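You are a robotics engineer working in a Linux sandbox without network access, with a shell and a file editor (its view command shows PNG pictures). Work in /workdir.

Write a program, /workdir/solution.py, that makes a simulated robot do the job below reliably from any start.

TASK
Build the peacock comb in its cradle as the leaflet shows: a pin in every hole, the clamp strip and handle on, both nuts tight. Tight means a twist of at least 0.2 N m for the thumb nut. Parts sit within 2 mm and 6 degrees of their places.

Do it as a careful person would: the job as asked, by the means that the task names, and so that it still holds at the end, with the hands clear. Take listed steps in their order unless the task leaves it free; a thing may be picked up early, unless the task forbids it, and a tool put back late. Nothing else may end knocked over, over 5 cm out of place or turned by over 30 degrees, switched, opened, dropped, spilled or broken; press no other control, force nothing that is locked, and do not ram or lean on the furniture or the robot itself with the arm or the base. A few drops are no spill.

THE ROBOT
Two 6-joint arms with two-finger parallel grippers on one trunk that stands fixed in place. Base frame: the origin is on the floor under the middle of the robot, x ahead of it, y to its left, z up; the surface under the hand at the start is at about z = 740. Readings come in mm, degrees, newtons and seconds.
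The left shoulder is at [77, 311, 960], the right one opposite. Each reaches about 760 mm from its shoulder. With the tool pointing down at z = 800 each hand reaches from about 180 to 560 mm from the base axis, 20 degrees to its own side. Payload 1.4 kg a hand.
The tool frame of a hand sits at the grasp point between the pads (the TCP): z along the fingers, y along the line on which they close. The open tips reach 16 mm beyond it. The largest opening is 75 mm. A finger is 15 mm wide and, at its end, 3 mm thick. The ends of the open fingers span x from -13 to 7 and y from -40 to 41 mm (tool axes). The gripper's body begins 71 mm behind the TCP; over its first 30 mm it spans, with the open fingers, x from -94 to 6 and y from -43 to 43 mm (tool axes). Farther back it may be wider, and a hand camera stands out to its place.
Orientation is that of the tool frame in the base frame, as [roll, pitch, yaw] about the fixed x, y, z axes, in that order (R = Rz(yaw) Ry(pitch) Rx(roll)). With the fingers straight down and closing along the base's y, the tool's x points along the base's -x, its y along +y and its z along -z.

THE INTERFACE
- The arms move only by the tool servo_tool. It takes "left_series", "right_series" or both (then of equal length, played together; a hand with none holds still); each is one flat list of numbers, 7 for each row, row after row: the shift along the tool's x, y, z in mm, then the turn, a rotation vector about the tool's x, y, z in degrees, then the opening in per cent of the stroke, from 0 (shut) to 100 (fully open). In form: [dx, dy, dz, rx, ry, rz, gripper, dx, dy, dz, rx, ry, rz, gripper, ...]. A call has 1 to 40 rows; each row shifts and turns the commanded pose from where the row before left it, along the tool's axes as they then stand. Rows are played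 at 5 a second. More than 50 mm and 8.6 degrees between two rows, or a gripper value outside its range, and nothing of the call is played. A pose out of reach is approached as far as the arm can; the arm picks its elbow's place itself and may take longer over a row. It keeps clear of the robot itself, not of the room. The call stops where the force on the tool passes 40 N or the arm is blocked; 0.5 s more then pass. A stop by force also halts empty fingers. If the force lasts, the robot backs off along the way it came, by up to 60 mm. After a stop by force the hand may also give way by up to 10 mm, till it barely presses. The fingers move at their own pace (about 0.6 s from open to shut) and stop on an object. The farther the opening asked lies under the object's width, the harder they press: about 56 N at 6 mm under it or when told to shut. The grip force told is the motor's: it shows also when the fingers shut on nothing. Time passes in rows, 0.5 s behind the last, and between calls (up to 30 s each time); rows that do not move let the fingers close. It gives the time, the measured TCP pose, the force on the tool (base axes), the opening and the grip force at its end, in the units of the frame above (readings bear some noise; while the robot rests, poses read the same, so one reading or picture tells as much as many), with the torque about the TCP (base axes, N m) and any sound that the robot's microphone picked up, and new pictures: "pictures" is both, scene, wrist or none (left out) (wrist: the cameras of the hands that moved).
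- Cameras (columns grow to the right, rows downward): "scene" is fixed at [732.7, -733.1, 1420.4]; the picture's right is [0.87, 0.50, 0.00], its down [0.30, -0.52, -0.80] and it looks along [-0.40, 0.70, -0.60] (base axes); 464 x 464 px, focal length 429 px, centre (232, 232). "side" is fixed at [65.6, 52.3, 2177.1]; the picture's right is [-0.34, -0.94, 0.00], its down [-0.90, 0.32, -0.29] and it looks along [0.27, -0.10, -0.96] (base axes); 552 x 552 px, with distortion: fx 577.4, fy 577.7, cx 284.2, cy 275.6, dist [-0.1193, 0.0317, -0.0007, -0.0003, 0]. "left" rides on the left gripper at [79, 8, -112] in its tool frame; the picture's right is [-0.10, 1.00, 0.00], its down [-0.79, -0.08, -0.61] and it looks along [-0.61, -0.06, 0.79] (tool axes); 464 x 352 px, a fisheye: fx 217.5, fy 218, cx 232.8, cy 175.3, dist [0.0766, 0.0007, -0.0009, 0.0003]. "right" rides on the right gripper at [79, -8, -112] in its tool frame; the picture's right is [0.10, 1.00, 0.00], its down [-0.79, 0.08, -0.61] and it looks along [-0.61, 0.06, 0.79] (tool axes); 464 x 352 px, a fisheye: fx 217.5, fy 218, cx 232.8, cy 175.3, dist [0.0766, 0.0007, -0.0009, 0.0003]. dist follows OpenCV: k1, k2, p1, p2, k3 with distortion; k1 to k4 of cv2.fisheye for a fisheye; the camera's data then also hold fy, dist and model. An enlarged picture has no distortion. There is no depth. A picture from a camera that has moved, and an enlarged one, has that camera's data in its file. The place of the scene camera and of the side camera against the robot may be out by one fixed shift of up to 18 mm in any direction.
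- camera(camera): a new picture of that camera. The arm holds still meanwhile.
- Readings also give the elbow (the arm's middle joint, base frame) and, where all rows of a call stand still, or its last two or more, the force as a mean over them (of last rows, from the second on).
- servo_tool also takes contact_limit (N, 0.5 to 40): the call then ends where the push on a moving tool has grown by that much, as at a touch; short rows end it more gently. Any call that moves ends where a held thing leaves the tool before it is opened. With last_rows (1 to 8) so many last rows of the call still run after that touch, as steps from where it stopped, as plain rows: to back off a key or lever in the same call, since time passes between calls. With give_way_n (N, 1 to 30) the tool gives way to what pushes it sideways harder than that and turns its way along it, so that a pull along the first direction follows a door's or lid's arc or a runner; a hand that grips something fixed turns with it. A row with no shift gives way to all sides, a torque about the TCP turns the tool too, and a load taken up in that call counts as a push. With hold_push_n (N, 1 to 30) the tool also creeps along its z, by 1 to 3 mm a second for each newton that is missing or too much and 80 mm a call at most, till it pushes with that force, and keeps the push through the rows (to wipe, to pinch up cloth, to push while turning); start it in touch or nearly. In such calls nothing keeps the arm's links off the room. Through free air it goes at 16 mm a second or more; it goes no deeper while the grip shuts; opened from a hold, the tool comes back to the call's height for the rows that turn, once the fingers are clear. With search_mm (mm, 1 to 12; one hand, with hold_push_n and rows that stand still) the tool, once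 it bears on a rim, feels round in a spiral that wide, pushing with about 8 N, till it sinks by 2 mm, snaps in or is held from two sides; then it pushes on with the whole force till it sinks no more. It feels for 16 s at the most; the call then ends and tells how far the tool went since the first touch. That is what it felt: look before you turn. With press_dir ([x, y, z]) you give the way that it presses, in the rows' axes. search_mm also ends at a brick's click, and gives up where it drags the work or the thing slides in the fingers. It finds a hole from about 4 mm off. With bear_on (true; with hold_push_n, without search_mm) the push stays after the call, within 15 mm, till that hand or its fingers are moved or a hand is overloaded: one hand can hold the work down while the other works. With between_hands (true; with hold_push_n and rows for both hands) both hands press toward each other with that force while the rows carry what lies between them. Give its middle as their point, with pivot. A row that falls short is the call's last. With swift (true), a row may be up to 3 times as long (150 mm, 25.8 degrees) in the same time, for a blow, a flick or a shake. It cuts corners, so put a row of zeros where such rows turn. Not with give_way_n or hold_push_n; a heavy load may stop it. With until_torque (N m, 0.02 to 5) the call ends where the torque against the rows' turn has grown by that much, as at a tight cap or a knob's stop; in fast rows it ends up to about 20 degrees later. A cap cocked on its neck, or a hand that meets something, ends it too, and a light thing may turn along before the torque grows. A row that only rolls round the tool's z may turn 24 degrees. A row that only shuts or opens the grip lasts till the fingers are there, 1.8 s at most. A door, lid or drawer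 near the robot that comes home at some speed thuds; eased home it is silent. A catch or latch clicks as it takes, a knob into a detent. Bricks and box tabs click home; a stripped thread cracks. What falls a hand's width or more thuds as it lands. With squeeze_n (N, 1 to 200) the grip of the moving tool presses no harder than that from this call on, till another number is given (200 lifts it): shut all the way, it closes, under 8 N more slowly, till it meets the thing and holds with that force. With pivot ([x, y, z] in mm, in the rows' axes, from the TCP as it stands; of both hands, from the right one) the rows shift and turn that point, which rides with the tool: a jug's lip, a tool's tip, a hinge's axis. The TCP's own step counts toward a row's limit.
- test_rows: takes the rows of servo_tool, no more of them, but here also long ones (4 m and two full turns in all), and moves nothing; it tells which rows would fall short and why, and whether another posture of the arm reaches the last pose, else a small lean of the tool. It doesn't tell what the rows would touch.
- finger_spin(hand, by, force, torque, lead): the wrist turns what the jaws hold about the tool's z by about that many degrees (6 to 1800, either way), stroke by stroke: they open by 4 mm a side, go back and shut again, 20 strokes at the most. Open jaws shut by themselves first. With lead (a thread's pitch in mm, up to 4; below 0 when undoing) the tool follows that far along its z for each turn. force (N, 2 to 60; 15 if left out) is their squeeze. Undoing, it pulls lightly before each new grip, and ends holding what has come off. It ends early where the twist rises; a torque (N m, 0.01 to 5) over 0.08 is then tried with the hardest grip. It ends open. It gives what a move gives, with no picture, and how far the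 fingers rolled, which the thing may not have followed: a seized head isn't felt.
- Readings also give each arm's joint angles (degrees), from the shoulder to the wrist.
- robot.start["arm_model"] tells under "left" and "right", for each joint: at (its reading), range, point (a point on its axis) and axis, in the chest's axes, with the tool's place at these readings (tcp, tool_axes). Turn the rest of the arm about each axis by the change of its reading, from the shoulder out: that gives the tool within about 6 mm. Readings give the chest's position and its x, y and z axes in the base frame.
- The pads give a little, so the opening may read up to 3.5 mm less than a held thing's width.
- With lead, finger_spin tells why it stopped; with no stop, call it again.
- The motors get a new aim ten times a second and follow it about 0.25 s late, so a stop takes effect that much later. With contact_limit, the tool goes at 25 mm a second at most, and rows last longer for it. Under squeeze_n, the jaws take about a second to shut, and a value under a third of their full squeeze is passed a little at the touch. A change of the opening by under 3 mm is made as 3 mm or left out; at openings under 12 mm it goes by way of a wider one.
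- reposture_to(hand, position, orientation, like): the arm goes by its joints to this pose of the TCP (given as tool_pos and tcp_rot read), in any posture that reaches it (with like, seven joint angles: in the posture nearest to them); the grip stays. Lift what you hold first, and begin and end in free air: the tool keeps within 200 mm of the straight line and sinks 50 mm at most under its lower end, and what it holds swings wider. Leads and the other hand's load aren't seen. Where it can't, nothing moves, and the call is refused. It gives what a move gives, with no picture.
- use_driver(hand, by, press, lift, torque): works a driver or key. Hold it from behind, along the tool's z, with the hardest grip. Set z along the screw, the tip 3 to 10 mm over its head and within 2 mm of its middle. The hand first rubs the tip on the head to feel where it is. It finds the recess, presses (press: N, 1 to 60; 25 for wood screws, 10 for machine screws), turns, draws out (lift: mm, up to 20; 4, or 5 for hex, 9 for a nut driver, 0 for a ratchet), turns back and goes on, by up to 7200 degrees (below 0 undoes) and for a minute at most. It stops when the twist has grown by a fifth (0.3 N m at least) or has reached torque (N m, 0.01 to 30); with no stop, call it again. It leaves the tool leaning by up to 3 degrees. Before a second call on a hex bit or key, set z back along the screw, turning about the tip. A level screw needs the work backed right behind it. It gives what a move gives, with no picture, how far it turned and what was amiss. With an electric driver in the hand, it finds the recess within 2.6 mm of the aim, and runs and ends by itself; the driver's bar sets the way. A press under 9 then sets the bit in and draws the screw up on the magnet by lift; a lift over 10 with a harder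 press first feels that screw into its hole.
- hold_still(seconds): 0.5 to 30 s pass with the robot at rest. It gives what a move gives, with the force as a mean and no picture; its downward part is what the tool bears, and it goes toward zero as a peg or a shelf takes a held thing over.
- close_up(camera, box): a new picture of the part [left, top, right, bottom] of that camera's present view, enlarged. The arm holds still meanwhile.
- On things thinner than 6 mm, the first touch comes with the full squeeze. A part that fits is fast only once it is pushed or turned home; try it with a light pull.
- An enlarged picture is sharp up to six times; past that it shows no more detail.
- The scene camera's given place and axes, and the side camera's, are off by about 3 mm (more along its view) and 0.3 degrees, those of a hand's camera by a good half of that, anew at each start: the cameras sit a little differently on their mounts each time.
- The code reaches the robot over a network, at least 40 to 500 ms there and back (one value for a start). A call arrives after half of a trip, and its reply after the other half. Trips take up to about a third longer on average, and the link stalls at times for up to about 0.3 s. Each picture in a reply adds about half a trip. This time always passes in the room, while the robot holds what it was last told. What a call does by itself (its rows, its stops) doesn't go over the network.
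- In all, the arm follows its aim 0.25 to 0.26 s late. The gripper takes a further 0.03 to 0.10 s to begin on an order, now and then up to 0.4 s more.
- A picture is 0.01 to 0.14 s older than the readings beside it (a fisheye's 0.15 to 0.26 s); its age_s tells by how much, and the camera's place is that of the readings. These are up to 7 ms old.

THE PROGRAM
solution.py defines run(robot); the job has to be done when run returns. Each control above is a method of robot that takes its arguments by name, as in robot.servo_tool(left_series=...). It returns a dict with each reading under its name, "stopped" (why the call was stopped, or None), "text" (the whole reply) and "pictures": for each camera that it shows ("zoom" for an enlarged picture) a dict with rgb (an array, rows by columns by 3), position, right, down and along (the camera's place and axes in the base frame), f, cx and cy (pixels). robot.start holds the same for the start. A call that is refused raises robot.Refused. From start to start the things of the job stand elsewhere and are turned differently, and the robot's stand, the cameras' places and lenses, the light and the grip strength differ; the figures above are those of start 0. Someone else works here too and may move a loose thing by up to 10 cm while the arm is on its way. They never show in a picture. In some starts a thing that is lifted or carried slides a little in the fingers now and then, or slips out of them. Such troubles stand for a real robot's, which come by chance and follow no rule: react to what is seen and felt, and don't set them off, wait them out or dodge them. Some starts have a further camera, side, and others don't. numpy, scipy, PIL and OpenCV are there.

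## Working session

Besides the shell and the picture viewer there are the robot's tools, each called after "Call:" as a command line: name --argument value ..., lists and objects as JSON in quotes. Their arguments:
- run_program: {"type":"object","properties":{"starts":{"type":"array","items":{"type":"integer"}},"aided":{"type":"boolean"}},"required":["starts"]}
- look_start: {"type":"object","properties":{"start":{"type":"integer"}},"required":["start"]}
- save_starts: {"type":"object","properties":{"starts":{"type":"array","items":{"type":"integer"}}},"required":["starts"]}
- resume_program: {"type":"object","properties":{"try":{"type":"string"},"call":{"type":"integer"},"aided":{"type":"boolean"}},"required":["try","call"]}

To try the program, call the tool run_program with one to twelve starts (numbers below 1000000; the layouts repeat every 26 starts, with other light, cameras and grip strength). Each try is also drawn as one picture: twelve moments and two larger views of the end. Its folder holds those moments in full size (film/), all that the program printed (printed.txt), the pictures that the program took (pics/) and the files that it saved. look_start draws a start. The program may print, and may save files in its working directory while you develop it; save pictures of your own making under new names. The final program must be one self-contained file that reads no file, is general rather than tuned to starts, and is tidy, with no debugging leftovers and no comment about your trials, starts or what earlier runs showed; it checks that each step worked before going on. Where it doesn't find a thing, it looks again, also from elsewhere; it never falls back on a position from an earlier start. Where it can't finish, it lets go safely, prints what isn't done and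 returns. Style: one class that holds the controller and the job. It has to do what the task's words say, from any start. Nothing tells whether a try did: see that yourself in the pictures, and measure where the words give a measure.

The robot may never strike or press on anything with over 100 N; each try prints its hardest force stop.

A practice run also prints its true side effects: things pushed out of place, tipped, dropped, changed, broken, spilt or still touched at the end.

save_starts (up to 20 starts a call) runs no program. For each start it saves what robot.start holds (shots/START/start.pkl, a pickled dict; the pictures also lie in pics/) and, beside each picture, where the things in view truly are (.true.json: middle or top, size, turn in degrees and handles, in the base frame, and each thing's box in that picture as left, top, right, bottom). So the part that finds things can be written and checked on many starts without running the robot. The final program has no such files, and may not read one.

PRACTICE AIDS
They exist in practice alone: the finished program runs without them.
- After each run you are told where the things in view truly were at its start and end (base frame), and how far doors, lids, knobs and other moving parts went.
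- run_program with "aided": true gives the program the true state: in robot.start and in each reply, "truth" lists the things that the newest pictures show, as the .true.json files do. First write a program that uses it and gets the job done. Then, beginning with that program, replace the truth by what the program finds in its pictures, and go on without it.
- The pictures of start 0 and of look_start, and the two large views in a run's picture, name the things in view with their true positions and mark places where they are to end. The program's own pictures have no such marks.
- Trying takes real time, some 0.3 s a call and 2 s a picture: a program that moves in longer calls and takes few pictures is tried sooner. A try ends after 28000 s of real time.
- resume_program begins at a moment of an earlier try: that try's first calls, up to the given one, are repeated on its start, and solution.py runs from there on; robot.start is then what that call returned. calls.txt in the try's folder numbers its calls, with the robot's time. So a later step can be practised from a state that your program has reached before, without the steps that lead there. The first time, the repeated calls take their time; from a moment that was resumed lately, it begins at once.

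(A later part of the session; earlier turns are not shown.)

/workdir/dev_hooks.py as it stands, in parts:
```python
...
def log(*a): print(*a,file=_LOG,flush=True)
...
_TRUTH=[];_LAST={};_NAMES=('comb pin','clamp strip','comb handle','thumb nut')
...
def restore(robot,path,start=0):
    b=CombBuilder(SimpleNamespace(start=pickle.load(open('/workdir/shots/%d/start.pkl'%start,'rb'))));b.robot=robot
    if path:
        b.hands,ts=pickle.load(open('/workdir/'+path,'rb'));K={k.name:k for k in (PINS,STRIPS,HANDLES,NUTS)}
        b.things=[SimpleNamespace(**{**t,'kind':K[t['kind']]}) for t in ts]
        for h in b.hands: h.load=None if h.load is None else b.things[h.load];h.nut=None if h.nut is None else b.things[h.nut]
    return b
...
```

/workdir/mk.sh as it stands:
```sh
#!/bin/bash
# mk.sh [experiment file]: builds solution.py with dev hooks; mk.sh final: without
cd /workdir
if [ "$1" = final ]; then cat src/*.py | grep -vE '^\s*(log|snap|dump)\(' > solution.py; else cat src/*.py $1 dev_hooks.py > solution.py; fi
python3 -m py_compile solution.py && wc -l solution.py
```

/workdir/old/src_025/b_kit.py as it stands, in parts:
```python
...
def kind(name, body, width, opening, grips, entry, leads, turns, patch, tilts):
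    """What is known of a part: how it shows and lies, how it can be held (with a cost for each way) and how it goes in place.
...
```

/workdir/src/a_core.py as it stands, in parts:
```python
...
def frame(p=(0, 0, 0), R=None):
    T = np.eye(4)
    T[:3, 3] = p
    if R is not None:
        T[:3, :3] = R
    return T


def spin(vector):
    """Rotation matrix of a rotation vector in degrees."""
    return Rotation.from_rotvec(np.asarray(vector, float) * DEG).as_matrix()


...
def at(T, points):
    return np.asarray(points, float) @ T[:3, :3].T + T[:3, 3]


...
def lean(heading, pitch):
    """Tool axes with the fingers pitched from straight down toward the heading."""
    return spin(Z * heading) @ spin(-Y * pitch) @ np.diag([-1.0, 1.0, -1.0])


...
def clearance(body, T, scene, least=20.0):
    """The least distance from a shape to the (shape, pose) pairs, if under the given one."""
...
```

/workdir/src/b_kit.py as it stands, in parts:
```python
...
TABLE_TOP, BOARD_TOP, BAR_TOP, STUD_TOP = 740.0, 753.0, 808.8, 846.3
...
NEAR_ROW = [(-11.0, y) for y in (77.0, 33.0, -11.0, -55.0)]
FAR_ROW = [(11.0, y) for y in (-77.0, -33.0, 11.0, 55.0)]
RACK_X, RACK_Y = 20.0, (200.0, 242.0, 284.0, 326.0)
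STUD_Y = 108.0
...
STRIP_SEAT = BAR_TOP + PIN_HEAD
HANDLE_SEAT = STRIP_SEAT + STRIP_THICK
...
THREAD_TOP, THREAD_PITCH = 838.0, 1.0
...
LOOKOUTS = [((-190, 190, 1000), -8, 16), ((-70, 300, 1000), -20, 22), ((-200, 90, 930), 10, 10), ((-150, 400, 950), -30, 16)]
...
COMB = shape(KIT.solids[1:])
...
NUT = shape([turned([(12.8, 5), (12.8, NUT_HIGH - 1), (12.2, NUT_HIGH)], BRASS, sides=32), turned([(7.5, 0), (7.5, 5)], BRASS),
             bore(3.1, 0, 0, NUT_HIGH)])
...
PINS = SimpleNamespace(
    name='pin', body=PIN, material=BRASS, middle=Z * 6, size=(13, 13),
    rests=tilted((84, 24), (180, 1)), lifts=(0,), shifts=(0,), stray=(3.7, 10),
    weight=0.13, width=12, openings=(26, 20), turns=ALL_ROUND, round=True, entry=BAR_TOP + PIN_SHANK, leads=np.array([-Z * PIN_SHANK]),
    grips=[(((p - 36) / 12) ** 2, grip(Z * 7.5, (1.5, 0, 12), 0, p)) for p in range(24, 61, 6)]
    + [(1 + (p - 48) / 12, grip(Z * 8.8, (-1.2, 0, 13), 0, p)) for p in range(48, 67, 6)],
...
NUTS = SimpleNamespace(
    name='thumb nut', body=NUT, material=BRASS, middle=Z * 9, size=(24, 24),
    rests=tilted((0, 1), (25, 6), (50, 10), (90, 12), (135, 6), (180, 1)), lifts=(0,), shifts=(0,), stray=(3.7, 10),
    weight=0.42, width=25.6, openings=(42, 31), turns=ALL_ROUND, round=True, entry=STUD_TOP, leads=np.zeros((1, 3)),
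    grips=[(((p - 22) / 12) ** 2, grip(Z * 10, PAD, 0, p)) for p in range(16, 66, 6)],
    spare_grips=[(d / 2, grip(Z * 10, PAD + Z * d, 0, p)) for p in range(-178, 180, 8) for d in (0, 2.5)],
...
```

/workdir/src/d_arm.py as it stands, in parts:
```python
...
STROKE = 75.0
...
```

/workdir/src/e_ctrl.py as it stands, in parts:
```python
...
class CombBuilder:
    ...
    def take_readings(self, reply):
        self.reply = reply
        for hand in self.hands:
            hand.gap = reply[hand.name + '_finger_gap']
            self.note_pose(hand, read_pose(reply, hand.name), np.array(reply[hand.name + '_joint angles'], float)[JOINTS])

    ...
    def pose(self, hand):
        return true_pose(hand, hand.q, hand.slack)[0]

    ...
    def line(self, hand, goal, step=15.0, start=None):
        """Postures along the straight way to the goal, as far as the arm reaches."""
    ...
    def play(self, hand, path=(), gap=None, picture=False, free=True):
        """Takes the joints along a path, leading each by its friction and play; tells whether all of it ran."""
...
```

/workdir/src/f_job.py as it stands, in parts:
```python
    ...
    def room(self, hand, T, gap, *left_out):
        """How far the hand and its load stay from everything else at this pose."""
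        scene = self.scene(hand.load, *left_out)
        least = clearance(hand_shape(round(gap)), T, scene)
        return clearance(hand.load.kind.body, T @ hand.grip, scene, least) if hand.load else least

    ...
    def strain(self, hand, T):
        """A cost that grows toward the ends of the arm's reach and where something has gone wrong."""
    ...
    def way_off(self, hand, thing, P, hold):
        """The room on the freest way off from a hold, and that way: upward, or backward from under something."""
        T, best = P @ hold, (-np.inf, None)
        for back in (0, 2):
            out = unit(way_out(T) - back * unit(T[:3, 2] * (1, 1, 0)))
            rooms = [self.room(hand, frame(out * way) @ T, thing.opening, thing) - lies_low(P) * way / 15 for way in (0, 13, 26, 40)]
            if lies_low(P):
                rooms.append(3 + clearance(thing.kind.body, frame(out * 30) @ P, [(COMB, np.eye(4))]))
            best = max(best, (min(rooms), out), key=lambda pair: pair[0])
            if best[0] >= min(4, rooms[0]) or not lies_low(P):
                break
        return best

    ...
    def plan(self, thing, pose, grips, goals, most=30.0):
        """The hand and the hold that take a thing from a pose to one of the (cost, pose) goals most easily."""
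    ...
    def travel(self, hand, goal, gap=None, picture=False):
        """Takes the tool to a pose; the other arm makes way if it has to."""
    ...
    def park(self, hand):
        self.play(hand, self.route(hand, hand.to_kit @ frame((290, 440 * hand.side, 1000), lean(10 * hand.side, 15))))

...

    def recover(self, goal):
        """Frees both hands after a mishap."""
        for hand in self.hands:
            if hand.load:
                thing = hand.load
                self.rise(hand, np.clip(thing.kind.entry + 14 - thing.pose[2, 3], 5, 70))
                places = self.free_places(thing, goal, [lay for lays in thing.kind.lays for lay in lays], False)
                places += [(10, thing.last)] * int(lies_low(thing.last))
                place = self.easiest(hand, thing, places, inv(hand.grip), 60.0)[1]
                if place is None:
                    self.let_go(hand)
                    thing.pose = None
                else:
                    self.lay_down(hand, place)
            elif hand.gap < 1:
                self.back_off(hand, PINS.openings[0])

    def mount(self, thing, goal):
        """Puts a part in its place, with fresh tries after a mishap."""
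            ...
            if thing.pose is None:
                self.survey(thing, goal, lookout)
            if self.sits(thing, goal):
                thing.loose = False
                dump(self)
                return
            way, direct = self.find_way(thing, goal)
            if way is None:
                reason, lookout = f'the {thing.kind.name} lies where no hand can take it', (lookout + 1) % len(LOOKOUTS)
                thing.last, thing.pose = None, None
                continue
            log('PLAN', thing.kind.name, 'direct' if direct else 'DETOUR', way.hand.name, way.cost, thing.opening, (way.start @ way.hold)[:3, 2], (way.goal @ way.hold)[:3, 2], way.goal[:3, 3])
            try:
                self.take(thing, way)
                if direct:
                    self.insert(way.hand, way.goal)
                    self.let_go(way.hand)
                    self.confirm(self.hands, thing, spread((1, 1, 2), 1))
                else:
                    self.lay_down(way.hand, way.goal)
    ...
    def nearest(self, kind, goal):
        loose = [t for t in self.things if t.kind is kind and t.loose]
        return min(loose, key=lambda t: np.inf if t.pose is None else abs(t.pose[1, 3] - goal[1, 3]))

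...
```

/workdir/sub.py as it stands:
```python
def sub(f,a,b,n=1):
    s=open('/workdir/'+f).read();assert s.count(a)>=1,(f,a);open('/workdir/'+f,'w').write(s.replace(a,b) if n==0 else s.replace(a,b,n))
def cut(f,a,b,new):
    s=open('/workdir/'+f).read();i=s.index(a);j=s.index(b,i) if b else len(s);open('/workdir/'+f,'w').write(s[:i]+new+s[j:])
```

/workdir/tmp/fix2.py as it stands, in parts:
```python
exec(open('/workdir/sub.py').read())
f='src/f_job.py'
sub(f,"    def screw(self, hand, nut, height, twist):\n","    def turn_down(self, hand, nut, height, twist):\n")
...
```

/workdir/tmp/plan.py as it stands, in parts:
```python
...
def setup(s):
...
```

```bash
cd /workdir; grep -nE "PLAN|MISHAP|STATE|MOVED|!!" runs/048_start48/dev.txt | tail -22 | cut -c1-170; ls runs/048_start48/*.pkl; cat tmp/cover_a.txt | tail -3; grep -n "def lean" -A6 src/*.py; grep -n "def clearance" -A22 src/a_core.py; ls exp; cat exp/e18.py | head -30
```

```text
225:PLAN pin direct right 1.1676796823964228 26 [ 0.51  0.29 -0.81] [ 0.42  0.42 -0.81] [-11.  -55.  808.8]
287:STATE 125 cpu 21 real 181
289:PLAN pin direct right 1.3157402559624232 26 [ 0.65  0.17 -0.74] [ 0.33  0.58 -0.74] [ 11.  -77.  808.8]
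346:STATE 150 cpu 25 real 233
348:PLAN pin direct right 1.581464623067097 26 [ 0.65  0.17 -0.74] [ 0.47  0.47 -0.74] [ 11.  -33.  808.8]
406:STATE 176 cpu 29 real 265
408:PLAN pin direct left 0.8894943708613433 26 [ 0.57  0.15 -0.81] [ 0.57 -0.15 -0.81] [ 11.   11.  808.8]
474:STATE 207 cpu 32 real 307
476:PLAN pin direct left 0.9000914748335523 26 [ 0.57  0.15 -0.81] [ 0.57 -0.15 -0.81] [ 11.   55.  808.8]
534:STATE 233 cpu 35 real 340
535:STATE 233 cpu 35 real 340
559:PLAN clamp strip direct left 2.727213213868452 54 [-0.01  0.4  -0.91] [ 0.   -0.41 -0.91] [  0.    0.  820.8]
621:STATE 274 cpu 50 real 421
622:STATE 274 cpu 50 real 421
624:PLAN handle direct left 3.972224675689821 38 [ 0.37 -0.5  -0.78] [ 0.21 -0.59 -0.78] [  0.    0.  828.8]
690:STATE 305 cpu 56 real 469
691:STATE 305 cpu 56 real 469
693:PLAN thumb nut direct left 0.013007100745938867 42 [ 0.27  0.17 -0.95] [ 0.37  0.   -0.93] [  0. 108. 838.]
695:      MOVED thumb nut [547.0, 419.0, 760.0] 34.0 0
702:MISHAP the thumb nut is not where it was
938:PLAN thumb nut DETOUR right 0.5938677711126135 42 [-0.41  0.   -0.91] [ 0.36  0.62 -0.69] [-105.63   -1.08  755.05]
957:MISHAP the fingers missed the thumb nut
runs/048_start48/log.pkl
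runs/048_start48/state_125.pkl
runs/048_start48/state_13.pkl
runs/048_start48/state_150.pkl
runs/048_start48/state_176.pkl
runs/048_start48/state_207.pkl
runs/048_start48/state_233.pkl
runs/048_start48/state_274.pkl
runs/048_start48/state_305.pkl
runs/048_start48/state_40.pkl
runs/048_start48/state_68.pkl
runs/048_start48/state_95.pkl
  50     -    -    -    -    -   7    1    3    2    2    2    2    1    0 
  60     -    -    -   7    3    1    0    0    0    0    0    0    0    0 
  70    9     -  10n   8    1    0    0    0    0    0    0    0    1    0 
src/a_core.py:66:def lean(heading, pitch):
src/a_core.py-67-    """Tool axes with the fingers pitched from straight down toward the heading."""
src/a_core.py-68-    return spin(Z * heading) @ spin(-Y * pitch) @ np.diag([-1.0, 1.0, -1.0])
src/a_core.py-69-
src/a_core.py-70-
src/a_core.py-71-def spread(shift, turn, axes=np.eye(3)):
src/a_core.py-72-    """Covariance of a step with these deviations along and about the given axes."""
120:def clearance(body, T, scene, least=20.0):
121-    """The least distance from a shape to the (shape, pose) pairs, if under the given one."""
122-    for other, S in scene:
123-        M = inv(S) @ T
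124-        for a, b, motion in ((body, other, M), (other, body, inv(M))):
125-            marks = at(motion, a.marks)
126-            marks = marks[((marks > b.low - 20) & (marks < b.high + 20)).all(1)]
127-            for s in b.solids if len(marks) else ():
128-                least = min(least, (marks @ s.planes[:, :3].T + s.planes[:, 3]).max(1).min())
129-    return least
130-
131-
132-def cast(origin, rays, scene):
133-    """Distance, material and face normal where each ray first meets the (shape, pose) pairs."""
134-    reach = np.full(len(rays), np.inf)
135-    material = np.zeros(len(rays), int)
136-    normal = np.zeros((len(rays), 3))
137-    for body, T in scene:
138-        o, d = at(inv(T), origin), rays @ T[:3, :3]
139-        for s in body.solids:
140-            c = s.middle - o
141-            near = np.flatnonzero(c @ c - (d @ c) ** 2 < s.radius ** 2)
142-            if not len(near):
e1.py
e10.py
e11.py
e12.py
e13.py
e14.py
e15.py
e16.py
e17.py
e18.py
e19.py
e2.py
e20.py
e3.py
e4.py
e5.py
e6.py
e7.py
e8.py
e9.py

def probe(b,hand,sense,first,dz,steps=3):
    nut=hand.nut
    if not hasattr(hand,'holds'): hand.holds=b.sweep(hand,nut);hand.z=nut.pose[2,3]
    holds=hand.holds[::sense][first:]
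    nut.pose=frame((0,STUD_Y*hand.side,hand.z))
    G=frame(nut.pose[:3,3]+Z*dz)@holds[0]
    b.travel(hand,frame(Z*15)@G,NUT_CLEAR,True);b.play(hand,b.line(hand,G,5),picture=True)
    b.measure([hand],nut,spread((0.5,0.5,0.4),0.5));zz=nut.pose[2,3];nut.pose=frame((*nut.pose[:2,3],hand.z))
    b.close_on(hand,frame(nut.pose[:3,3]+Z*dz)@holds[0],NUTS.width)
    start=b.pose(hand);axis=at(start,PAD);step=-sense*NUT_STEP*np.array([0,0,2/360,0,0,1])
    out=[];gap=hand.gap
    for k in range(steps):
        b.play(hand,b.through(hand,[nudge(step*(k+1),axis)@start]),free=False)
        out.append(round(100*b.reply[hand.name+'_moment'][2]))
    tip=at(start,hand_shape(24).points)[:,2].min()
    print(hand.name[0],sense,first,'dz',dz,'pad %.1f tip %.1f'%(axis[2]-hand.z,tip-hand.z),'gap',gap,out,'FREE' if max(np.abs(out))<20 else '')
    b.play(hand,gap=NUT_CLEAR);b.rise(hand,12)
def run(robot):
    b=restore(robot,STATE,LAYOUT);b.take_readings(robot.hold_still(seconds=0.5));L,R=b.hands
    for h,*s in PLAN_: probe(b,b.hands[h],*s)
```

```bash
cd /workdir; cat > tmp/mc.py <<'E'
__name__='x';exec(open('/workdir/tmp/plan.py').read())
rng=np.random.default_rng(0);tot=np.zeros(4);N=0
for s in range(26):
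    b,y0=setup(s);row=[]
    for t in b.things[2:4]:
        if t.pose is None: continue
        p=t.pose[:2,3];c=np.zeros(4);n=0
        for _ in range(300):
            a=rng.uniform(0,2*np.pi);q=p+rng.uniform(40,100)*np.array([np.cos(a),np.sin(a)])
            if q[0]<-170 or abs(q[1])>400: continue
            if clearance(NUT,frame((*q,754.5)),[(COMB,np.eye(4))])<1: continue
            n+=1;x,y=q[0],abs(q[1])
            c+=[(3<x<48)&(170<y<355),(-25<x<75)&(y<140),(-5<x<48)&(140<y<170),(8<x<32)&(170<y<355)]
        tot+=c/max(n,1);N+=1;row.append((p.round(),(c/max(n,1)).round(2)))
    print(s,*['%s %s'%r for r in row])
print(tot/N)
E
python3 tmp/mc.py
```

```text
0 [-83. -46.] [0.   0.14 0.   0.  ] [ -55. -172.] [0.04 0.   0.01 0.04]
1 [-175.  222.] [0. 0. 0. 0.] [ -16. -183.] [0.14 0.06 0.04 0.1 ]
2 [-49. -55.] [0.   0.27 0.   0.  ] [-151. -147.] [0. 0. 0. 0.]
3 [-174. -154.] [0. 0. 0. 0.] [-163.  230.] [0. 0. 0. 0.]
4 [ -45. -105.] [0.   0.21 0.04 0.  ] [-184.  -99.] [0. 0. 0. 0.]
5 [-188.  133.] [0. 0. 0. 0.] [-42. 188.] [0.14 0.   0.03 0.08]
6 [-24. 201.] [0.23 0.01 0.04 0.16] [-175.   27.] [0. 0. 0. 0.]
7 [-150. -236.] [0. 0. 0. 0.] [-105.   12.] [0.   0.04 0.   0.  ]
8 [-45. -59.] [0.   0.29 0.   0.  ] [-185.  -22.] [0. 0. 0. 0.]
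9 [-175.  234.] [0. 0. 0. 0.] [-194.   -1.] [0. 0. 0. 0.]
10 [-164.   98.] [0. 0. 0. 0.] [ -18. -295.] [0.18 0.   0.   0.1 ]
11 [ -56. -238.] [0.1  0.   0.   0.05] [-43. 201.] [0.15 0.   0.03 0.08]
12 [ -62. -144.] [0.   0.02 0.03 0.  ] [-190.  148.] [0. 0. 0. 0.]
13 [-194.   -1.] [0. 0. 0. 0.] [ -47. -169.] [0.08 0.02 0.04 0.05]
14 [-159.   95.] [0. 0. 0. 0.] [-104. -168.] [0. 0. 0. 0.]
15 [-188.  -83.] [0. 0. 0. 0.] [ -55. -142.] [0.02 0.03 0.05 0.01]
16 [-42. 189.] [0.15 0.   0.04 0.09] [ -36. -341.] [0.11 0.   0.   0.07]
17 [-153.   56.] [0. 0. 0. 0.] [-46. -66.] [0.   0.31 0.   0.  ]
18 [ -57. -143.] [0.01 0.04 0.02 0.01] [-39. 167.] [0.09 0.01 0.05 0.04]
19 [ -32. -303.] [0.21 0.   0.   0.13] [-66.   7.] [0.   0.24 0.   0.  ]
20 [-32. 265.] [0.29 0.   0.   0.17] [-66. -16.] [0.   0.22 0.   0.  ]
21 [ -51. -234.] [0.13 0.   0.01 0.08] [-194.   77.] [0. 0. 0. 0.]
22 [-38. 332.] [0.19 0.   0.   0.12] [ -31. -343.] [0.14 0.   0.   0.08]
23 [-194.  161.] [0. 0. 0. 0.] [-136.   11.] [0. 0. 0. 0.]
24 [  -8. -161.] [0.15 0.09 0.02 0.09] [-169.   -3.] [0. 0. 0. 0.]
25 [-46. 106.] [0.   0.21 0.03 0.  ] [-165. -204.] [0. 0. 0. 0.]
[0.05 0.04 0.01 0.03]
```

```bash
cd /workdir; sed -n '693,1200p' runs/048_start48/dev.txt | grep -E "examine|PLAN|MISHAP|rows|measure" | awk '/examine/{ if ($0 ~ /merit 0\.(2|3|4|5|6)/) print; next} {print}' | cut -c1-150 | head -90; grep -n "def spots" -A32 src/c_vision.py; grep -n "_SEEN" src/c_vision.py src/b_kit.py | head
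```

```text
PLAN thumb nut direct left 0.013007100745938867 42 [ 0.27  0.17 -0.95] [ 0.37  0.   -0.93] [  0. 108. 838.]
#306 l t533 rows 35 at [-40.9 330.4 814.8] err [-0.8 -0.2  0.3 -0.2 -0.3 -0.2] dq [-33.1  11.3  -0.5  -5.9  36.9  85.1] F [0.1, 0.6, 2.7] [0.0, 0.06, 
   measure thumb nut [-37.2  332.31 753.31] [0.07 0.03 1.  ] moved [ 1.44 -0.    0.05 -0.64  0.77  0.02] found 0.00 n 198 1 merit 0.00
MISHAP the thumb nut is not where it was
#308 l t538 rows 15 at [-189.7  189.9 1001.2] err [ 0.3  0.2  1.2  0.  -0.3  0. ] dq [ 16.8 -43.7  13.5  33.6  -7.  -20.5] F [2.2, 0.5, 1.1] [0.0, -0.
#309 r t542 rows 13 at [-189.7 -189.3 1001.6] err [ 0.2  0.7  1.6  0.4 -0.2  0.2] dq [ -1.5  -1.  -11.3  37.5   9.   34.4] F [0.1, 0.2, -0.6] [0.04, -
   examine thumb nut [ -31.45 -343.    753.22] -> [ -31.64 -343.13  753.33] [ 0.04 -0.02  1.  ] merit 0.61 found 0.61 n 123
   examine thumb nut [ 29.   287.76 753.  ] -> [ 34.87 288.71 753.44] [0.1  0.02 0.99] merit 0.52 found 0.52 n 54
#320 l t579 rows 12 at [-70.  299.5 998.7] err [ 0.  -0.4 -1.2 -0.1  0.3 -0. ] dq [-16.3  27.9 -31.7   2.2 -10.6 -26.7] F [-3.6, -1.6, -2.7] [0.05, -0
#321 r t583 rows 13 at [ -70.1 -299.7  998.7] err [-0.2  0.3 -1.3  0.2  0.2 -0.1] dq [-24.2   4.2  -3.3  -9.   -9.3 -35.2] F [-2.2, -0.8, -1.0] [0.0, 
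   examine thumb nut [ -31.64 -343.13  753.33] -> [ -31.57 -343.1   753.03] [ 0.02 -0.02  1.  ] merit 0.30 found 0.30 n 146
#340 l t600 rows 21 at [-198.6   88.9  930.3] err [ 1.6 -0.9  0.4 -0.2 -0.4 -0.1] dq [ 36.3 -20.8  40.7 -11.4  17.8  64.2] F [2.8, -0.2, 1.5] [-0.01, 
#341 r t605 rows 20 at [-199.9  -90.2  930.8] err [ 0.  -0.2  0.8  0.   0.1 -0.1] dq [ 33.3  16.6 -10.   10.6   9.2  62.9] F [-0.4, -0.7, 0.0] [0.01, 
   examine thumb nut [-234.21   83.98  740.  ] -> [-227.7    82.3   754.17] [-0.98 -0.01 -0.18] merit 0.21 found 0.23 n 185
   examine thumb nut [-234.22  -86.98  740.  ] -> [-227.4   -87.95  752.85] [-0.98  0.   -0.18] merit 0.23 found 0.25 n 178
   examine thumb nut [-153.87  416.18  740.  ] -> [-154.89  403.34  737.22] [-0.06  0.53  0.84] merit 0.30 found 0.93 n 5
#354 l t622 rows 29 at [-149.3  398.9  949. ] err [ 0.6 -0.9 -1.  -0.1  0.  -0. ] dq [-53.1  20.6 -30.1  11.8 -18.5 -92.1] F [-2.1, -2.6, -0.7] [0.02,
#355 r t628 rows 27 at [-149.9 -400.6  951. ] err [ 0.1 -0.6  0.9  0.2 -0.2  0.1] dq [-46.4 -32.9  39.5 -16.3 -15.1 -85.5] F [3.1, 0.8, 0.1] [-0.05, 0
   examine thumb nut [ 29.02 291.61 753.  ] -> [ 35.91 289.1  753.19] [ 0.   -0.03  1.  ] merit 0.47 found 0.47 n 55
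#360 l t667 rows 29 at [-199.4   89.8  930.9] err [ 0.7  0.   1.  -0.1 -0.4 -0.1] dq [ 53.  -20.4  29.8 -11.2  18.5  92.1] F [0.4, 0.7, -0.1] [-0.05, 
#361 r t674 rows 27 at [-200.   -90.9  929.6] err [ 0.  -0.9 -0.4 -0.1  0.3 -0. ] dq [ 46.7  33.2 -39.5  16.1  15.4  85.7] F [-2.1, -3.8, -1.6] [0.01,
   examine thumb nut [ -31.57 -343.1   753.03] -> [ -31.6  -342.95  753.48] [ 0.02 -0.02  1.  ] merit 0.63 found 0.63 n 140
   examine thumb nut [-237.21 -347.05  740.  ] -> [-251.73 -343.07  748.79] [0.98 0.01 0.22] merit 0.24 found 0.26 n 61
   examine thumb nut [-153.87  416.16  740.  ] -> [-154.13  403.02  737.16] [-0.1   0.54  0.84] merit 0.29 found 0.94 n 2
   examine thumb nut [-234.21   83.98  740.  ] -> [-227.63   83.45  753.45] [-0.98  0.   -0.18] merit 0.24 found 0.26 n 182
   examine thumb nut [ 34.75 283.61 753.  ] -> [ 26.93 283.1  755.73] [ 0.3  -0.02  0.95] merit 0.27 found 0.27 n 37
#376 l t719 rows 29 at [-149.7  399.1  948.8] err [ 0.2 -0.8 -1.2 -0.1  0.4  0. ] dq [-52.9  20.7 -30.2  11.7 -18.4 -91.9] F [-1.8, -1.7, -0.9] [0.04,
#377 r t726 rows 27 at [-149.4 -399.7  950.8] err [ 0.6  0.3  0.8 -0.   0.1 -0.2] dq [-46.3 -33.2  39.8 -16.3 -14.9 -85.3] F [2.5, 1.3, 0.1] [-0.04, 0
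   examine thumb nut [ -31.6  -342.95  753.48] -> [ -31.36 -343.1   752.95] [0.04 0.02 1.  ] merit 0.40 found 0.40 n 128
   examine thumb nut [ 32.01 291.61 753.  ] -> [ 35.49 289.22 752.92] [ 0.07 -0.06  1.  ] merit 0.59 found 0.59 n 47
#384 l t763 rows 18 at [-187.8  189.7 1001. ] err [ 2.3 -0.1  1.1 -0.  -0.3  0.1] dq [ 33.1 -27.5  21.   -2.3  11.1  54.8] F [2.2, 0.2, 1.3] [-0.03, 0
#385 r t768 rows 19 at [-189.7 -190.1  999.2] err [ 0.3 -0.1 -0.8 -0.4  0.4  0.1] dq [ 37.8  12.6 -25.8  14.6  15.7  58.1] F [-2.4, -2.7, -2.1] [0.03,
   examine thumb nut [ -31.36 -343.1   752.95] -> [ -31.55 -343.2   753.19] [ 0.04 -0.02  1.  ] merit 0.61 found 0.61 n 121
   examine thumb nut [ 29.01 287.75 753.  ] -> [ 36.01 288.87 753.29] [0.03 0.02 1.  ] merit 0.56 found 0.56 n 53
#392 l t803 rows 11 at [-70.8 300.3 999. ] err [-0.8  0.3 -1.   0.1  0.3  0.1] dq [-16.4  27.3 -31.2   2.2 -10.5 -26.8] F [-3.1, -1.9, -2.0] [0.05, 0.
#393 r t807 rows 13 at [ -69.9 -299.7  999.6] err [ 0.1  0.3 -0.4  0.1  0.2  0.1] dq [-24.5   3.   -2.7  -9.6  -9.5 -35.4] F [-3.3, -0.6, -1.6] [-0.04
   examine thumb nut [ -31.55 -343.2   753.19] -> [ -31.24 -343.11  753.05] [ 0.   -0.02  1.  ] merit 0.29 found 0.29 n 145
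#411 l t824 rows 21 at [-199.1   89.7  930.7] err [ 1.1 -0.1  0.8 -0.1 -0.2 -0.1] dq [ 36.3 -20.7  40.7 -11.5  17.6  64. ] F [2.8, 0.1, 0.3] [-0.04, 0
#412 r t829 rows 20 at [-199.4  -91.3  930.5] err [ 0.6 -1.3  0.5  0.2  0.2  0. ] dq [33.2 16.7 -9.8 10.3  9.1 62.9] F [-1.7, -2.8, -0.3] [-0.01, 0.04
   examine thumb nut [-237.21 -347.06  740.  ] -> [-252.09 -342.99  749.9 ] [ 0.98 -0.01  0.2 ] merit 0.27 found 0.29 n 64
   examine thumb nut [-234.21   83.98  740.  ] -> [-227.71   83.1   753.8 ] [-0.98 -0.   -0.18] merit 0.25 found 0.28 n 176
   examine thumb nut [-153.88  416.16  740.  ] -> [-154.61  403.2   737.19] [-0.07  0.53  0.84] merit 0.29 found 0.92 n 4
   examine thumb nut [ 34.76 283.62 753.  ] -> [ 37.26 291.7  771.25] [ 0.01 -0.09 -1.  ] merit 0.27 found 0.35 n 37
PLAN thumb nut DETOUR right 0.5938677711126135 42 [-0.41  0.   -0.91] [ 0.36  0.62 -0.69] [-105.63   -1.08  755.05]
#425 r t850 rows 16 at [-235.2 -343.8  800.3] err [ 1.4 -0.6 -1.7 -0.3  0.3  0.2] dq [-36.6   1.8  40.9 -13.8 -15.1 -47.4] F [-0.3, 0.3, 1.1] [-0.04, 
   measure thumb nut [-254.74 -342.32  750.96] [ 0.99 -0.    0.11] moved [-2.65  0.66  1.06 -0.03  5.44  0.36] found 0.25 n 161 1 merit 0.25
#427 r t852 rows 2 at [-237.5 -341.6  778.6] err [ 0.8  0.8  1.   0.1 -0.4  0.1] dq [-0.2  7.8 -3.5  0.8 -1.4 -1.1] F [-2.2, -0.2, 1.2] [-0.04, -0.03,
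   measure thumb nut [-253.48 -339.78  751.2 ] [1.   0.   0.08] moved [ 1.26  2.54  0.24 -0.01  1.93  0.1 ] found 0.22 n 181 1 merit 0.22
#429 r t855 rows 4 at [-235.9 -339.3  761.6] err [ 0.7  0.5 -0.6  0.3 -0.2  0.2] dq [ 0.1  5.  -2.8  0.2 -0.5 -0.2] F [-2.3, -0.3, 1.2] [-0.04, -0.04,
#430 r t856 rows 0 at [-235.3 -339.1  760.9] err [ 0.6  0.2 -0.7 -0.   0.1 -0. ] dq  F [-2.1, -0.1, 0.9] [-0.01, -0.04, 0.02] gap 0.0 39.4
#431 r t857 rows 0 at [-234.8 -339.   760.9] err [ 0.5  0.1 -0.   0.  -0.1  0. ] dq  F [-1.8, -0.5, 0.8] [-0.01, -0.02, -0.01] gap 42.2 0.0
#432 r t860 rows 3 at [-234.8 -339.8  800.3] err [ 0.1 -0.5 -0.5 -0.   0.1 -0.1] dq [-0.1 -6.3 -0.1  6.4  0.  -0.1] F [-0.2, -0.2, -1.6] [0.02, -0.07,
MISHAP the fingers missed the thumb nut
#433 l t865 rows 21 at [-69.6 299.8 999.3] err [ 0.4 -0.1 -0.7 -0.2  0.3 -0.1] dq [-36.3  20.9 -40.8  11.5 -17.8 -64. ] F [-3.1, -1.5, -1.7] [0.02, -0
#434 r t869 rows 10 at [ -69.1 -299.7  999.9] err [ 0.8  0.3 -0.2  0.1 -0.1 -0.1] dq [  3.9 -25.5 -24.1  -3.4   8.2 -13.3] F [-0.2, 0.8, -1.3] [0.03, 
   examine thumb nut [ -31.24 -343.11  753.05] -> [ -30.99 -342.97  753.19] [-0.01 -0.02  1.  ] merit 0.33 found 0.33 n 144
   examine thumb nut [ -9.53  67.67 753.  ] -> [  5.96  66.59 769.32] [-0.98 -0.21 -0.01] merit 0.28 found 0.30 n 35
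#454 l t914 rows 11 at [-222.1  306.4 1000.7] err [ 1.1  1.   0.8  0.2 -0.4  0. ] dq [ -9.2 -26.9  31.   -1.2   9.2  19. ] F [1.3, 0.0, 0.7] [-0.02, -
#455 r t918 rows 18 at [-228.7 -573.8 1001.6] err [-1.4  0.5  1.5 -0.1 -0.1  0.1] dq [-52.8 -22.9  25.    7.1  -5.4 -22. ] F [1.2, -0.3, 0.5] [-0.07, 
229:def spots(view, scene, kind, count):
230-    """The likeliest places of a kind of part in a picture: score, the camera, a point on the ray and a heading."""
231-    points, bare, shares = tints(view, scene)
232-    length, width = kind.size
233-    n = int(length / CELL / 2) + 4
234-    cells = np.moveaxis(np.mgrid[-n:n + 1, -n:n + 1], 0, -1) * CELL
235-    headings = [0] if kind.round else range(0, 180, 4)
236-    scores = []
237-    for heading in headings:
238-        x, y = np.moveaxis(cells @ spin(Z * heading)[:2, :2], -1, 0)
239-        beyond = np.hypot(x, np.maximum(np.abs(y) - (length - width) / 2, 0)) - width / 2
240-        core, seen, rim = (cv2.filter2D(image, -1, mask / mask.sum(), borderType=cv2.BORDER_CONSTANT) for image, mask in (
241-            (shares[kind.material], beyond < 0), (bare, beyond < 0), (shares[kind.material], (beyond > 5) & (beyond < 11))))
242-        scores.append(core / (0.25 + 0.75 * seen) - rim)
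243-    best, heading, result = np.max(scores, 0), np.argmax(scores, 0), []
244-    for _ in range(count):
245-        k = np.unravel_index(best.argmax(), best.shape)
246-        result.append(SimpleNamespace(score=best[k], eye=view.pose[:3, 3], point=points[k], heading=headings[heading[k]]))
247-        best[np.linalg.norm(points - points[k], axis=2) < 10 + length / 2] = 0
248-    return result
249-
250-
251-def distinct(places):
252-    """The likely spots from the best down, each place once."""
253-    kept = []
254-    for spot in sorted(places, key=lambda spot: -spot.score):
255-        if spot.score > 0.3 and all(np.linalg.norm(spot.point - other.point) > 14 for other in kept):
256-            kept.append(spot)
257-    return kept[:7]
258-
259-
260-def rest_poses(kind, spot):
261-    """The ways in which a part may lie with its patch on a spot's ray."""
src/c_vision.py:201:BARELY_SEEN, WELL_SEEN, CLEARLY_SEEN = 0.16, 0.25, 0.33
```

```bash
cd /workdir; cat > tmp/push.py <<'E'
__name__='x';exec(open('/workdir/tmp/plan.py').read())
for s in (0,22,7):
  b,y0=setup(s)
  for hole in NEAR_ROW+FAR_ROW:
    g=frame((*hole,BAR_TOP));t=b.nearest(PINS,g);t.pose=g;t.loose=False
  b.things[0].pose=frame(Z*STRIP_SEAT);b.things[1].pose=frame(Z*HANDLE_SEAT);b.things[3].pose=None
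  t=b.things[2];print('y0',y0)
  for y in (-328,-290,-240,-198,-156,156,198,240,290,328):
    x=20;t.pose=frame((x,y,753));res=[]
    for pitch,hand,side,head in product((50,56,62,68,74),b.hands,(1,-1),(0,-15,15)):
        R=lean(head,pitch)@spin(Z*90*side);d=spin(Z*head)@X
        tip=min((R@(0,sg*STROKE/2,16) for sg in (1,-1)),key=lambda p:p[2])
        poses=[frame((x,y,BOARD_TOP+8)+d*r-tip,R) for r in (-45,-18,50-x)]
        st=max(b.strain(hand,T) for T in poses)
        if st<15:
            r=min(b.room(hand,T,STROKE,t) for T in poses)
            if r>2: res.append((round(st,1),pitch,hand.name[0],side,head,round(r,1)))
    print(y,len(res),[tuple(float(v) if not isinstance(v,str) else v for v in r) for r in sorted(res)[:3]],[r[0] for r in sorted(res) if r[4]==0][:1])
E
python3 tmp/push.py
```

```text
y0 -20.0
-328 4 [(1.0, 56.0, 'r', -1.0, 0.0, 2.8), (1.0, 62.0, 'r', -1.0, 0.0, 5.7), (1.8, 62.0, 'r', -1.0, 15.0, 2.1)] [np.float64(1.0)]
-290 7 [(0.9, 56.0, 'r', -1.0, 0.0, 2.8), (1.0, 62.0, 'r', -1.0, 0.0, 6.6), (1.2, 62.0, 'r', 1.0, -15.0, 6.6)] [np.float64(0.9)]
-240 9 [(0.9, 62.0, 'r', -1.0, 0.0, 2.2), (1.0, 56.0, 'r', 1.0, 0.0, 2.8), (1.0, 62.0, 'r', 1.0, 0.0, 6.6)] [np.float64(0.9)]
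-198 3 [(1.1, 56.0, 'r', 1.0, 0.0, 2.8), (1.1, 62.0, 'r', 1.0, 0.0, 5.7), (3.2, 68.0, 'r', 1.0, 0.0, 5.7)] [np.float64(1.1)]
-156 0 [] []
156 0 [] []
198 3 [(1.2, 62.0, 'l', -1.0, 0.0, 5.7), (1.3, 56.0, 'l', -1.0, 0.0, 2.8), (2.6, 68.0, 'l', -1.0, 0.0, 5.7)] [np.float64(1.2)]
240 9 [(0.9, 62.0, 'l', 1.0, 0.0, 2.2), (1.0, 62.0, 'l', 1.0, -15.0, 6.6), (1.1, 56.0, 'l', -1.0, 0.0, 2.8)] [np.float64(0.9)]
290 7 [(0.9, 56.0, 'l', 1.0, 0.0, 2.8), (0.9, 62.0, 'l', 1.0, 0.0, 6.6), (1.2, 62.0, 'l', 1.0, -15.0, 6.6)] [np.float64(0.9)]
328 4 [(0.9, 56.0, 'l', 1.0, 0.0, 2.8), (1.0, 62.0, 'l', 1.0, 0.0, 5.7), (1.3, 62.0, 'l', 1.0, -15.0, 2.1)] [np.float64(0.9)]
y0 130.0
-328 4 [(0.9, 56.0, 'r', -1.0, 0.0, 2.8), (0.9, 62.0, 'r', -1.0, 0.0, 5.7), (1.0, 62.0, 'r', -1.0, 15.0, 2.1)] [np.float64(0.9)]
-290 15 [(0.9, 56.0, 'r', -1.0, 0.0, 2.8), (0.9, 62.0, 'r', -1.0, 15.0, 6.6), (1.0, 62.0, 'r', -1.0, 0.0, 6.6)] [np.float64(0.9)]
-240 17 [(0.9, 62.0, 'r', -1.0, 15.0, 6.6), (1.1, 62.0, 'r', -1.0, 0.0, 2.2), (1.1, 68.0, 'r', -1.0, 15.0, 6.9)] [np.float64(1.1)]
-198 8 [(1.6, 68.0, 'l', 1.0, 0.0, 5.7), (1.7, 74.0, 'l', 1.0, 0.0, 5.6), (1.8, 62.0, 'l', 1.0, 0.0, 5.7)] [np.float64(1.6)]
-156 0 [] []
156 0 [] []
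198 3 [(0.9, 56.0, 'l', -1.0, 0.0, 2.8), (0.9, 62.0, 'l', -1.0, 0.0, 5.7), (2.5, 68.0, 'l', -1.0, 0.0, 5.7)] [np.float64(0.9)]
240 9 [(0.9, 56.0, 'l', -1.0, 0.0, 2.8), (0.9, 62.0, 'l', -1.0, 0.0, 6.6), (1.0, 62.0, 'l', -1.0, 15.0, 6.6)] [np.float64(0.9)]
290 8 [(1.0, 62.0, 'l', -1.0, 15.0, 6.6), (1.2, 56.0, 'l', 1.0, 0.0, 2.8), (1.2, 62.0, 'l', 1.0, 0.0, 6.6)] [np.float64(1.2)]
328 3 [(1.5, 62.0, 'l', 1.0, 0.0, 5.7), (1.6, 56.0, 'l', 1.0, 0.0, 2.8), (2.0, 68.0, 'l', 1.0, 0.0, 5.7)] [np.float64(1.5)]
y0 30.0
-328 4 [(0.9, 56.0, 'r', -1.0, 0.0, 2.8), (0.9, 62.0, 'r', -1.0, 0.0, 5.7), (1.3, 62.0, 'r', -1.0, 15.0, 2.1)] [np.float64(0.9)]
-290 8 [(0.9, 56.0, 'r', -1.0, 0.0, 2.8), (0.9, 62.0, 'r', -1.0, 0.0, 6.6), (1.1, 62.0, 'r', -1.0, 15.0, 6.6)] [np.float64(0.9)]
-240 9 [(0.9, 62.0, 'r', -1.0, 0.0, 2.2), (1.0, 62.0, 'r', -1.0, 15.0, 6.6), (1.1, 56.0, 'r', 1.0, 0.0, 2.8)] [np.float64(0.9)]
-198 3 [(1.3, 56.0, 'r', 1.0, 0.0, 2.8), (1.3, 62.0, 'r', 1.0, 0.0, 5.7), (2.4, 68.0, 'r', 1.0, 0.0, 5.7)] [np.float64(1.3)]
-156 0 [] []
156 0 [] []
198 3 [(1.1, 56.0, 'l', -1.0, 0.0, 2.8), (1.1, 62.0, 'l', -1.0, 0.0, 5.7), (3.3, 68.0, 'l', -1.0, 0.0, 5.7)] [np.float64(1.1)]
240 9 [(0.9, 62.0, 'l', 1.0, 0.0, 2.2), (1.0, 56.0, 'l', -1.0, 0.0, 2.8), (1.0, 62.0, 'l', -1.0, 0.0, 6.6)] [np.float64(0.9)]
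290 7 [(1.0, 56.0, 'l', 1.0, 0.0, 2.8), (1.0, 62.0, 'l', 1.0, 0.0, 6.6), (1.2, 62.0, 'l', -1.0, 15.0, 6.6)] [np.float64(1.0)]
328 4 [(1.0, 56.0, 'l', 1.0, 0.0, 2.8), (1.0, 62.0, 'l', 1.0, 0.0, 5.7), (1.9, 62.0, 'l', 1.0, -15.0, 2.1)] [np.float64(1.0)]
```

```bash
cd /workdir; cat > tmp/fix3.py <<'E'
exec(open('/workdir/sub.py').read())
f='src/f_job.py'
sub(f,"                rooms.append(3 + clearance(thing.kind.body, frame(out * 30) @ P, [(COMB, np.eye(4))]))\n",
"                rooms += [3 + clearance(thing.kind.body, frame(out * 30 + Z * lift) @ P, [(COMB, np.eye(4))]) for lift in (0, 20)]\n")
sub(f,"    def recover(self, goal):\n",'''    def push_out(self, thing):
        """Pushes a small part that lies under a rack out behind it, with the lower finger of open jaws."""
        x, y, _ = at(thing.pose, thing.kind.middle)
        if not thing.kind.round or abs(x - RACK_X) > 32:
            return
        tips = [np.array([reach, y, BOARD_TOP + height]) for reach, height in ((x - 45, 16), (x - 20, 8), (RACK_X + 30, 8))]
        for hand, side in product(self.hands, (1, -1)):
            R = lean(0, 62) @ spin(-Z * 90 * side)
            poses = [frame(tip - R @ (0, side * STROKE / 2, 16), R) for tip in tips]
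            if all(self.strain(hand, T) < 5 and self.room(hand, T, STROKE, thing) > 4 for T in poses):
                log('PUSH', hand.name, side, x, y)
                self.travel(hand, poses[0], STROKE, True)
                for T in poses[1:] + poses[1::-1]:
                    self.play(hand, self.line(hand, T, 6), picture=True)
                return

    def recover(self, goal):
''')
sub(f,"""(lookout + 1) % len(LOOKOUTS)
                thing.last""","""(lookout + 1) % len(LOOKOUTS)
                with suppress(Unfinished):
                    self.push_out(thing)
                thing.last""")
E
python3 tmp/fix3.py; cat > exp/e21.py <<'E'

def run(robot):
    _TRUTH.append('thumb nut')
    b=restore(robot,'runs/048_start48/state_305.pkl',22);b.take_readings(robot.hold_still(seconds=0.5))
    for t in b.things: t.opening=t.kind.openings[0]
    goal=frame((0,STUD_Y,THREAD_TOP));t=b.nearest(NUTS,goal)
    try: b.mount(t,goal);print('mounted',t.pose[:3,3])
    except Unfinished as e: print('FAIL',e)
    for h in b.hands: b.park(h)
E
./mk.sh exp/e21.py; sed -n '303,308p' runs/048_start48/calls.txt | cut -c1-150
```

```text
1699 solution.py
303 523.0 s servo_tool
304 523.3 s close_up
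305 523.5 s close_up
306 533.1 s servo_tool
307 533.5 s close_up
308 537.9 s servo_tool
```

Call:
resume_program --try "048_start48" --call 305 --aided true

```text
start 48: the program ran to its end; ended at 926 s after 266 calls; force stops 0; side effects: none; picture: runs/050_start48/film.png
truly, at the start (base frame, mm): comb pin middle [531.0, 330.0, 788.0], turned -90.0 degrees; comb pin middle [531.0, 372.0, 788.0], turned -90.0 degrees; comb pin middle [531.0, 414.0, 788.0], turned -90.0 degrees; comb pin middle [531.0, 456.0, 788.0], turned -90.0 degrees; comb pin middle [531.0, -70.0, 788.0], turned -90.0 degrees; comb pin middle [531.0, -112.0, 788.0], turned -90.0 degrees; comb pin middle [531.0, -154.0, 788.0], turned -90.0 degrees; comb pin middle [531.0, -196.0, 788.0], turned -90.0 degrees; clamp strip middle [406.0, 330.0, 765.0], turned -90.0 degrees; comb handle middle [402.0, -204.0, 775.0], turned 108.0 degrees; thumb nut middle [473.0, 462.0, 760.0], turned 35.0 degrees; thumb nut middle [480.0, -213.0, 760.0], turned -125.0 degrees
truly, at the end (base frame, mm): comb pin middle [499.0, 206.0, 790.0], turned -106.0 degrees; comb pin middle [499.0, 162.0, 790.0], turned -120.0 degrees; comb pin middle [521.0, 140.0, 790.0], turned -120.0 degrees; comb pin middle [521.0, 185.0, 790.0], turned -120.0 degrees; comb pin middle [499.0, 119.0, 790.0], turned -75.0 degrees; comb pin middle [500.0, 75.0, 790.0], turned -75.0 degrees; comb pin middle [521.0, 52.0, 790.0], turned -45.0 degrees; comb pin middle [522.0, 97.0, 790.0], turned -60.0 degrees; clamp strip middle [511.0, 129.0, 825.0], turned 90.0 degrees; comb handle middle [511.0, 129.0, 851.0], turned 90.0 degrees; thumb nut middle [576.0, 418.0, 760.0], turned 44.0 degrees;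 thumb nut middle [480.0, -213.0, 760.0], turned -125.0 degrees; comb bar middle [510.0, 129.0, 821.0], turned -90.0 degrees; kit board middle [481.0, 130.0, 773.0], turned -90.0 degrees
FAIL the thumb nut is not where it was
```

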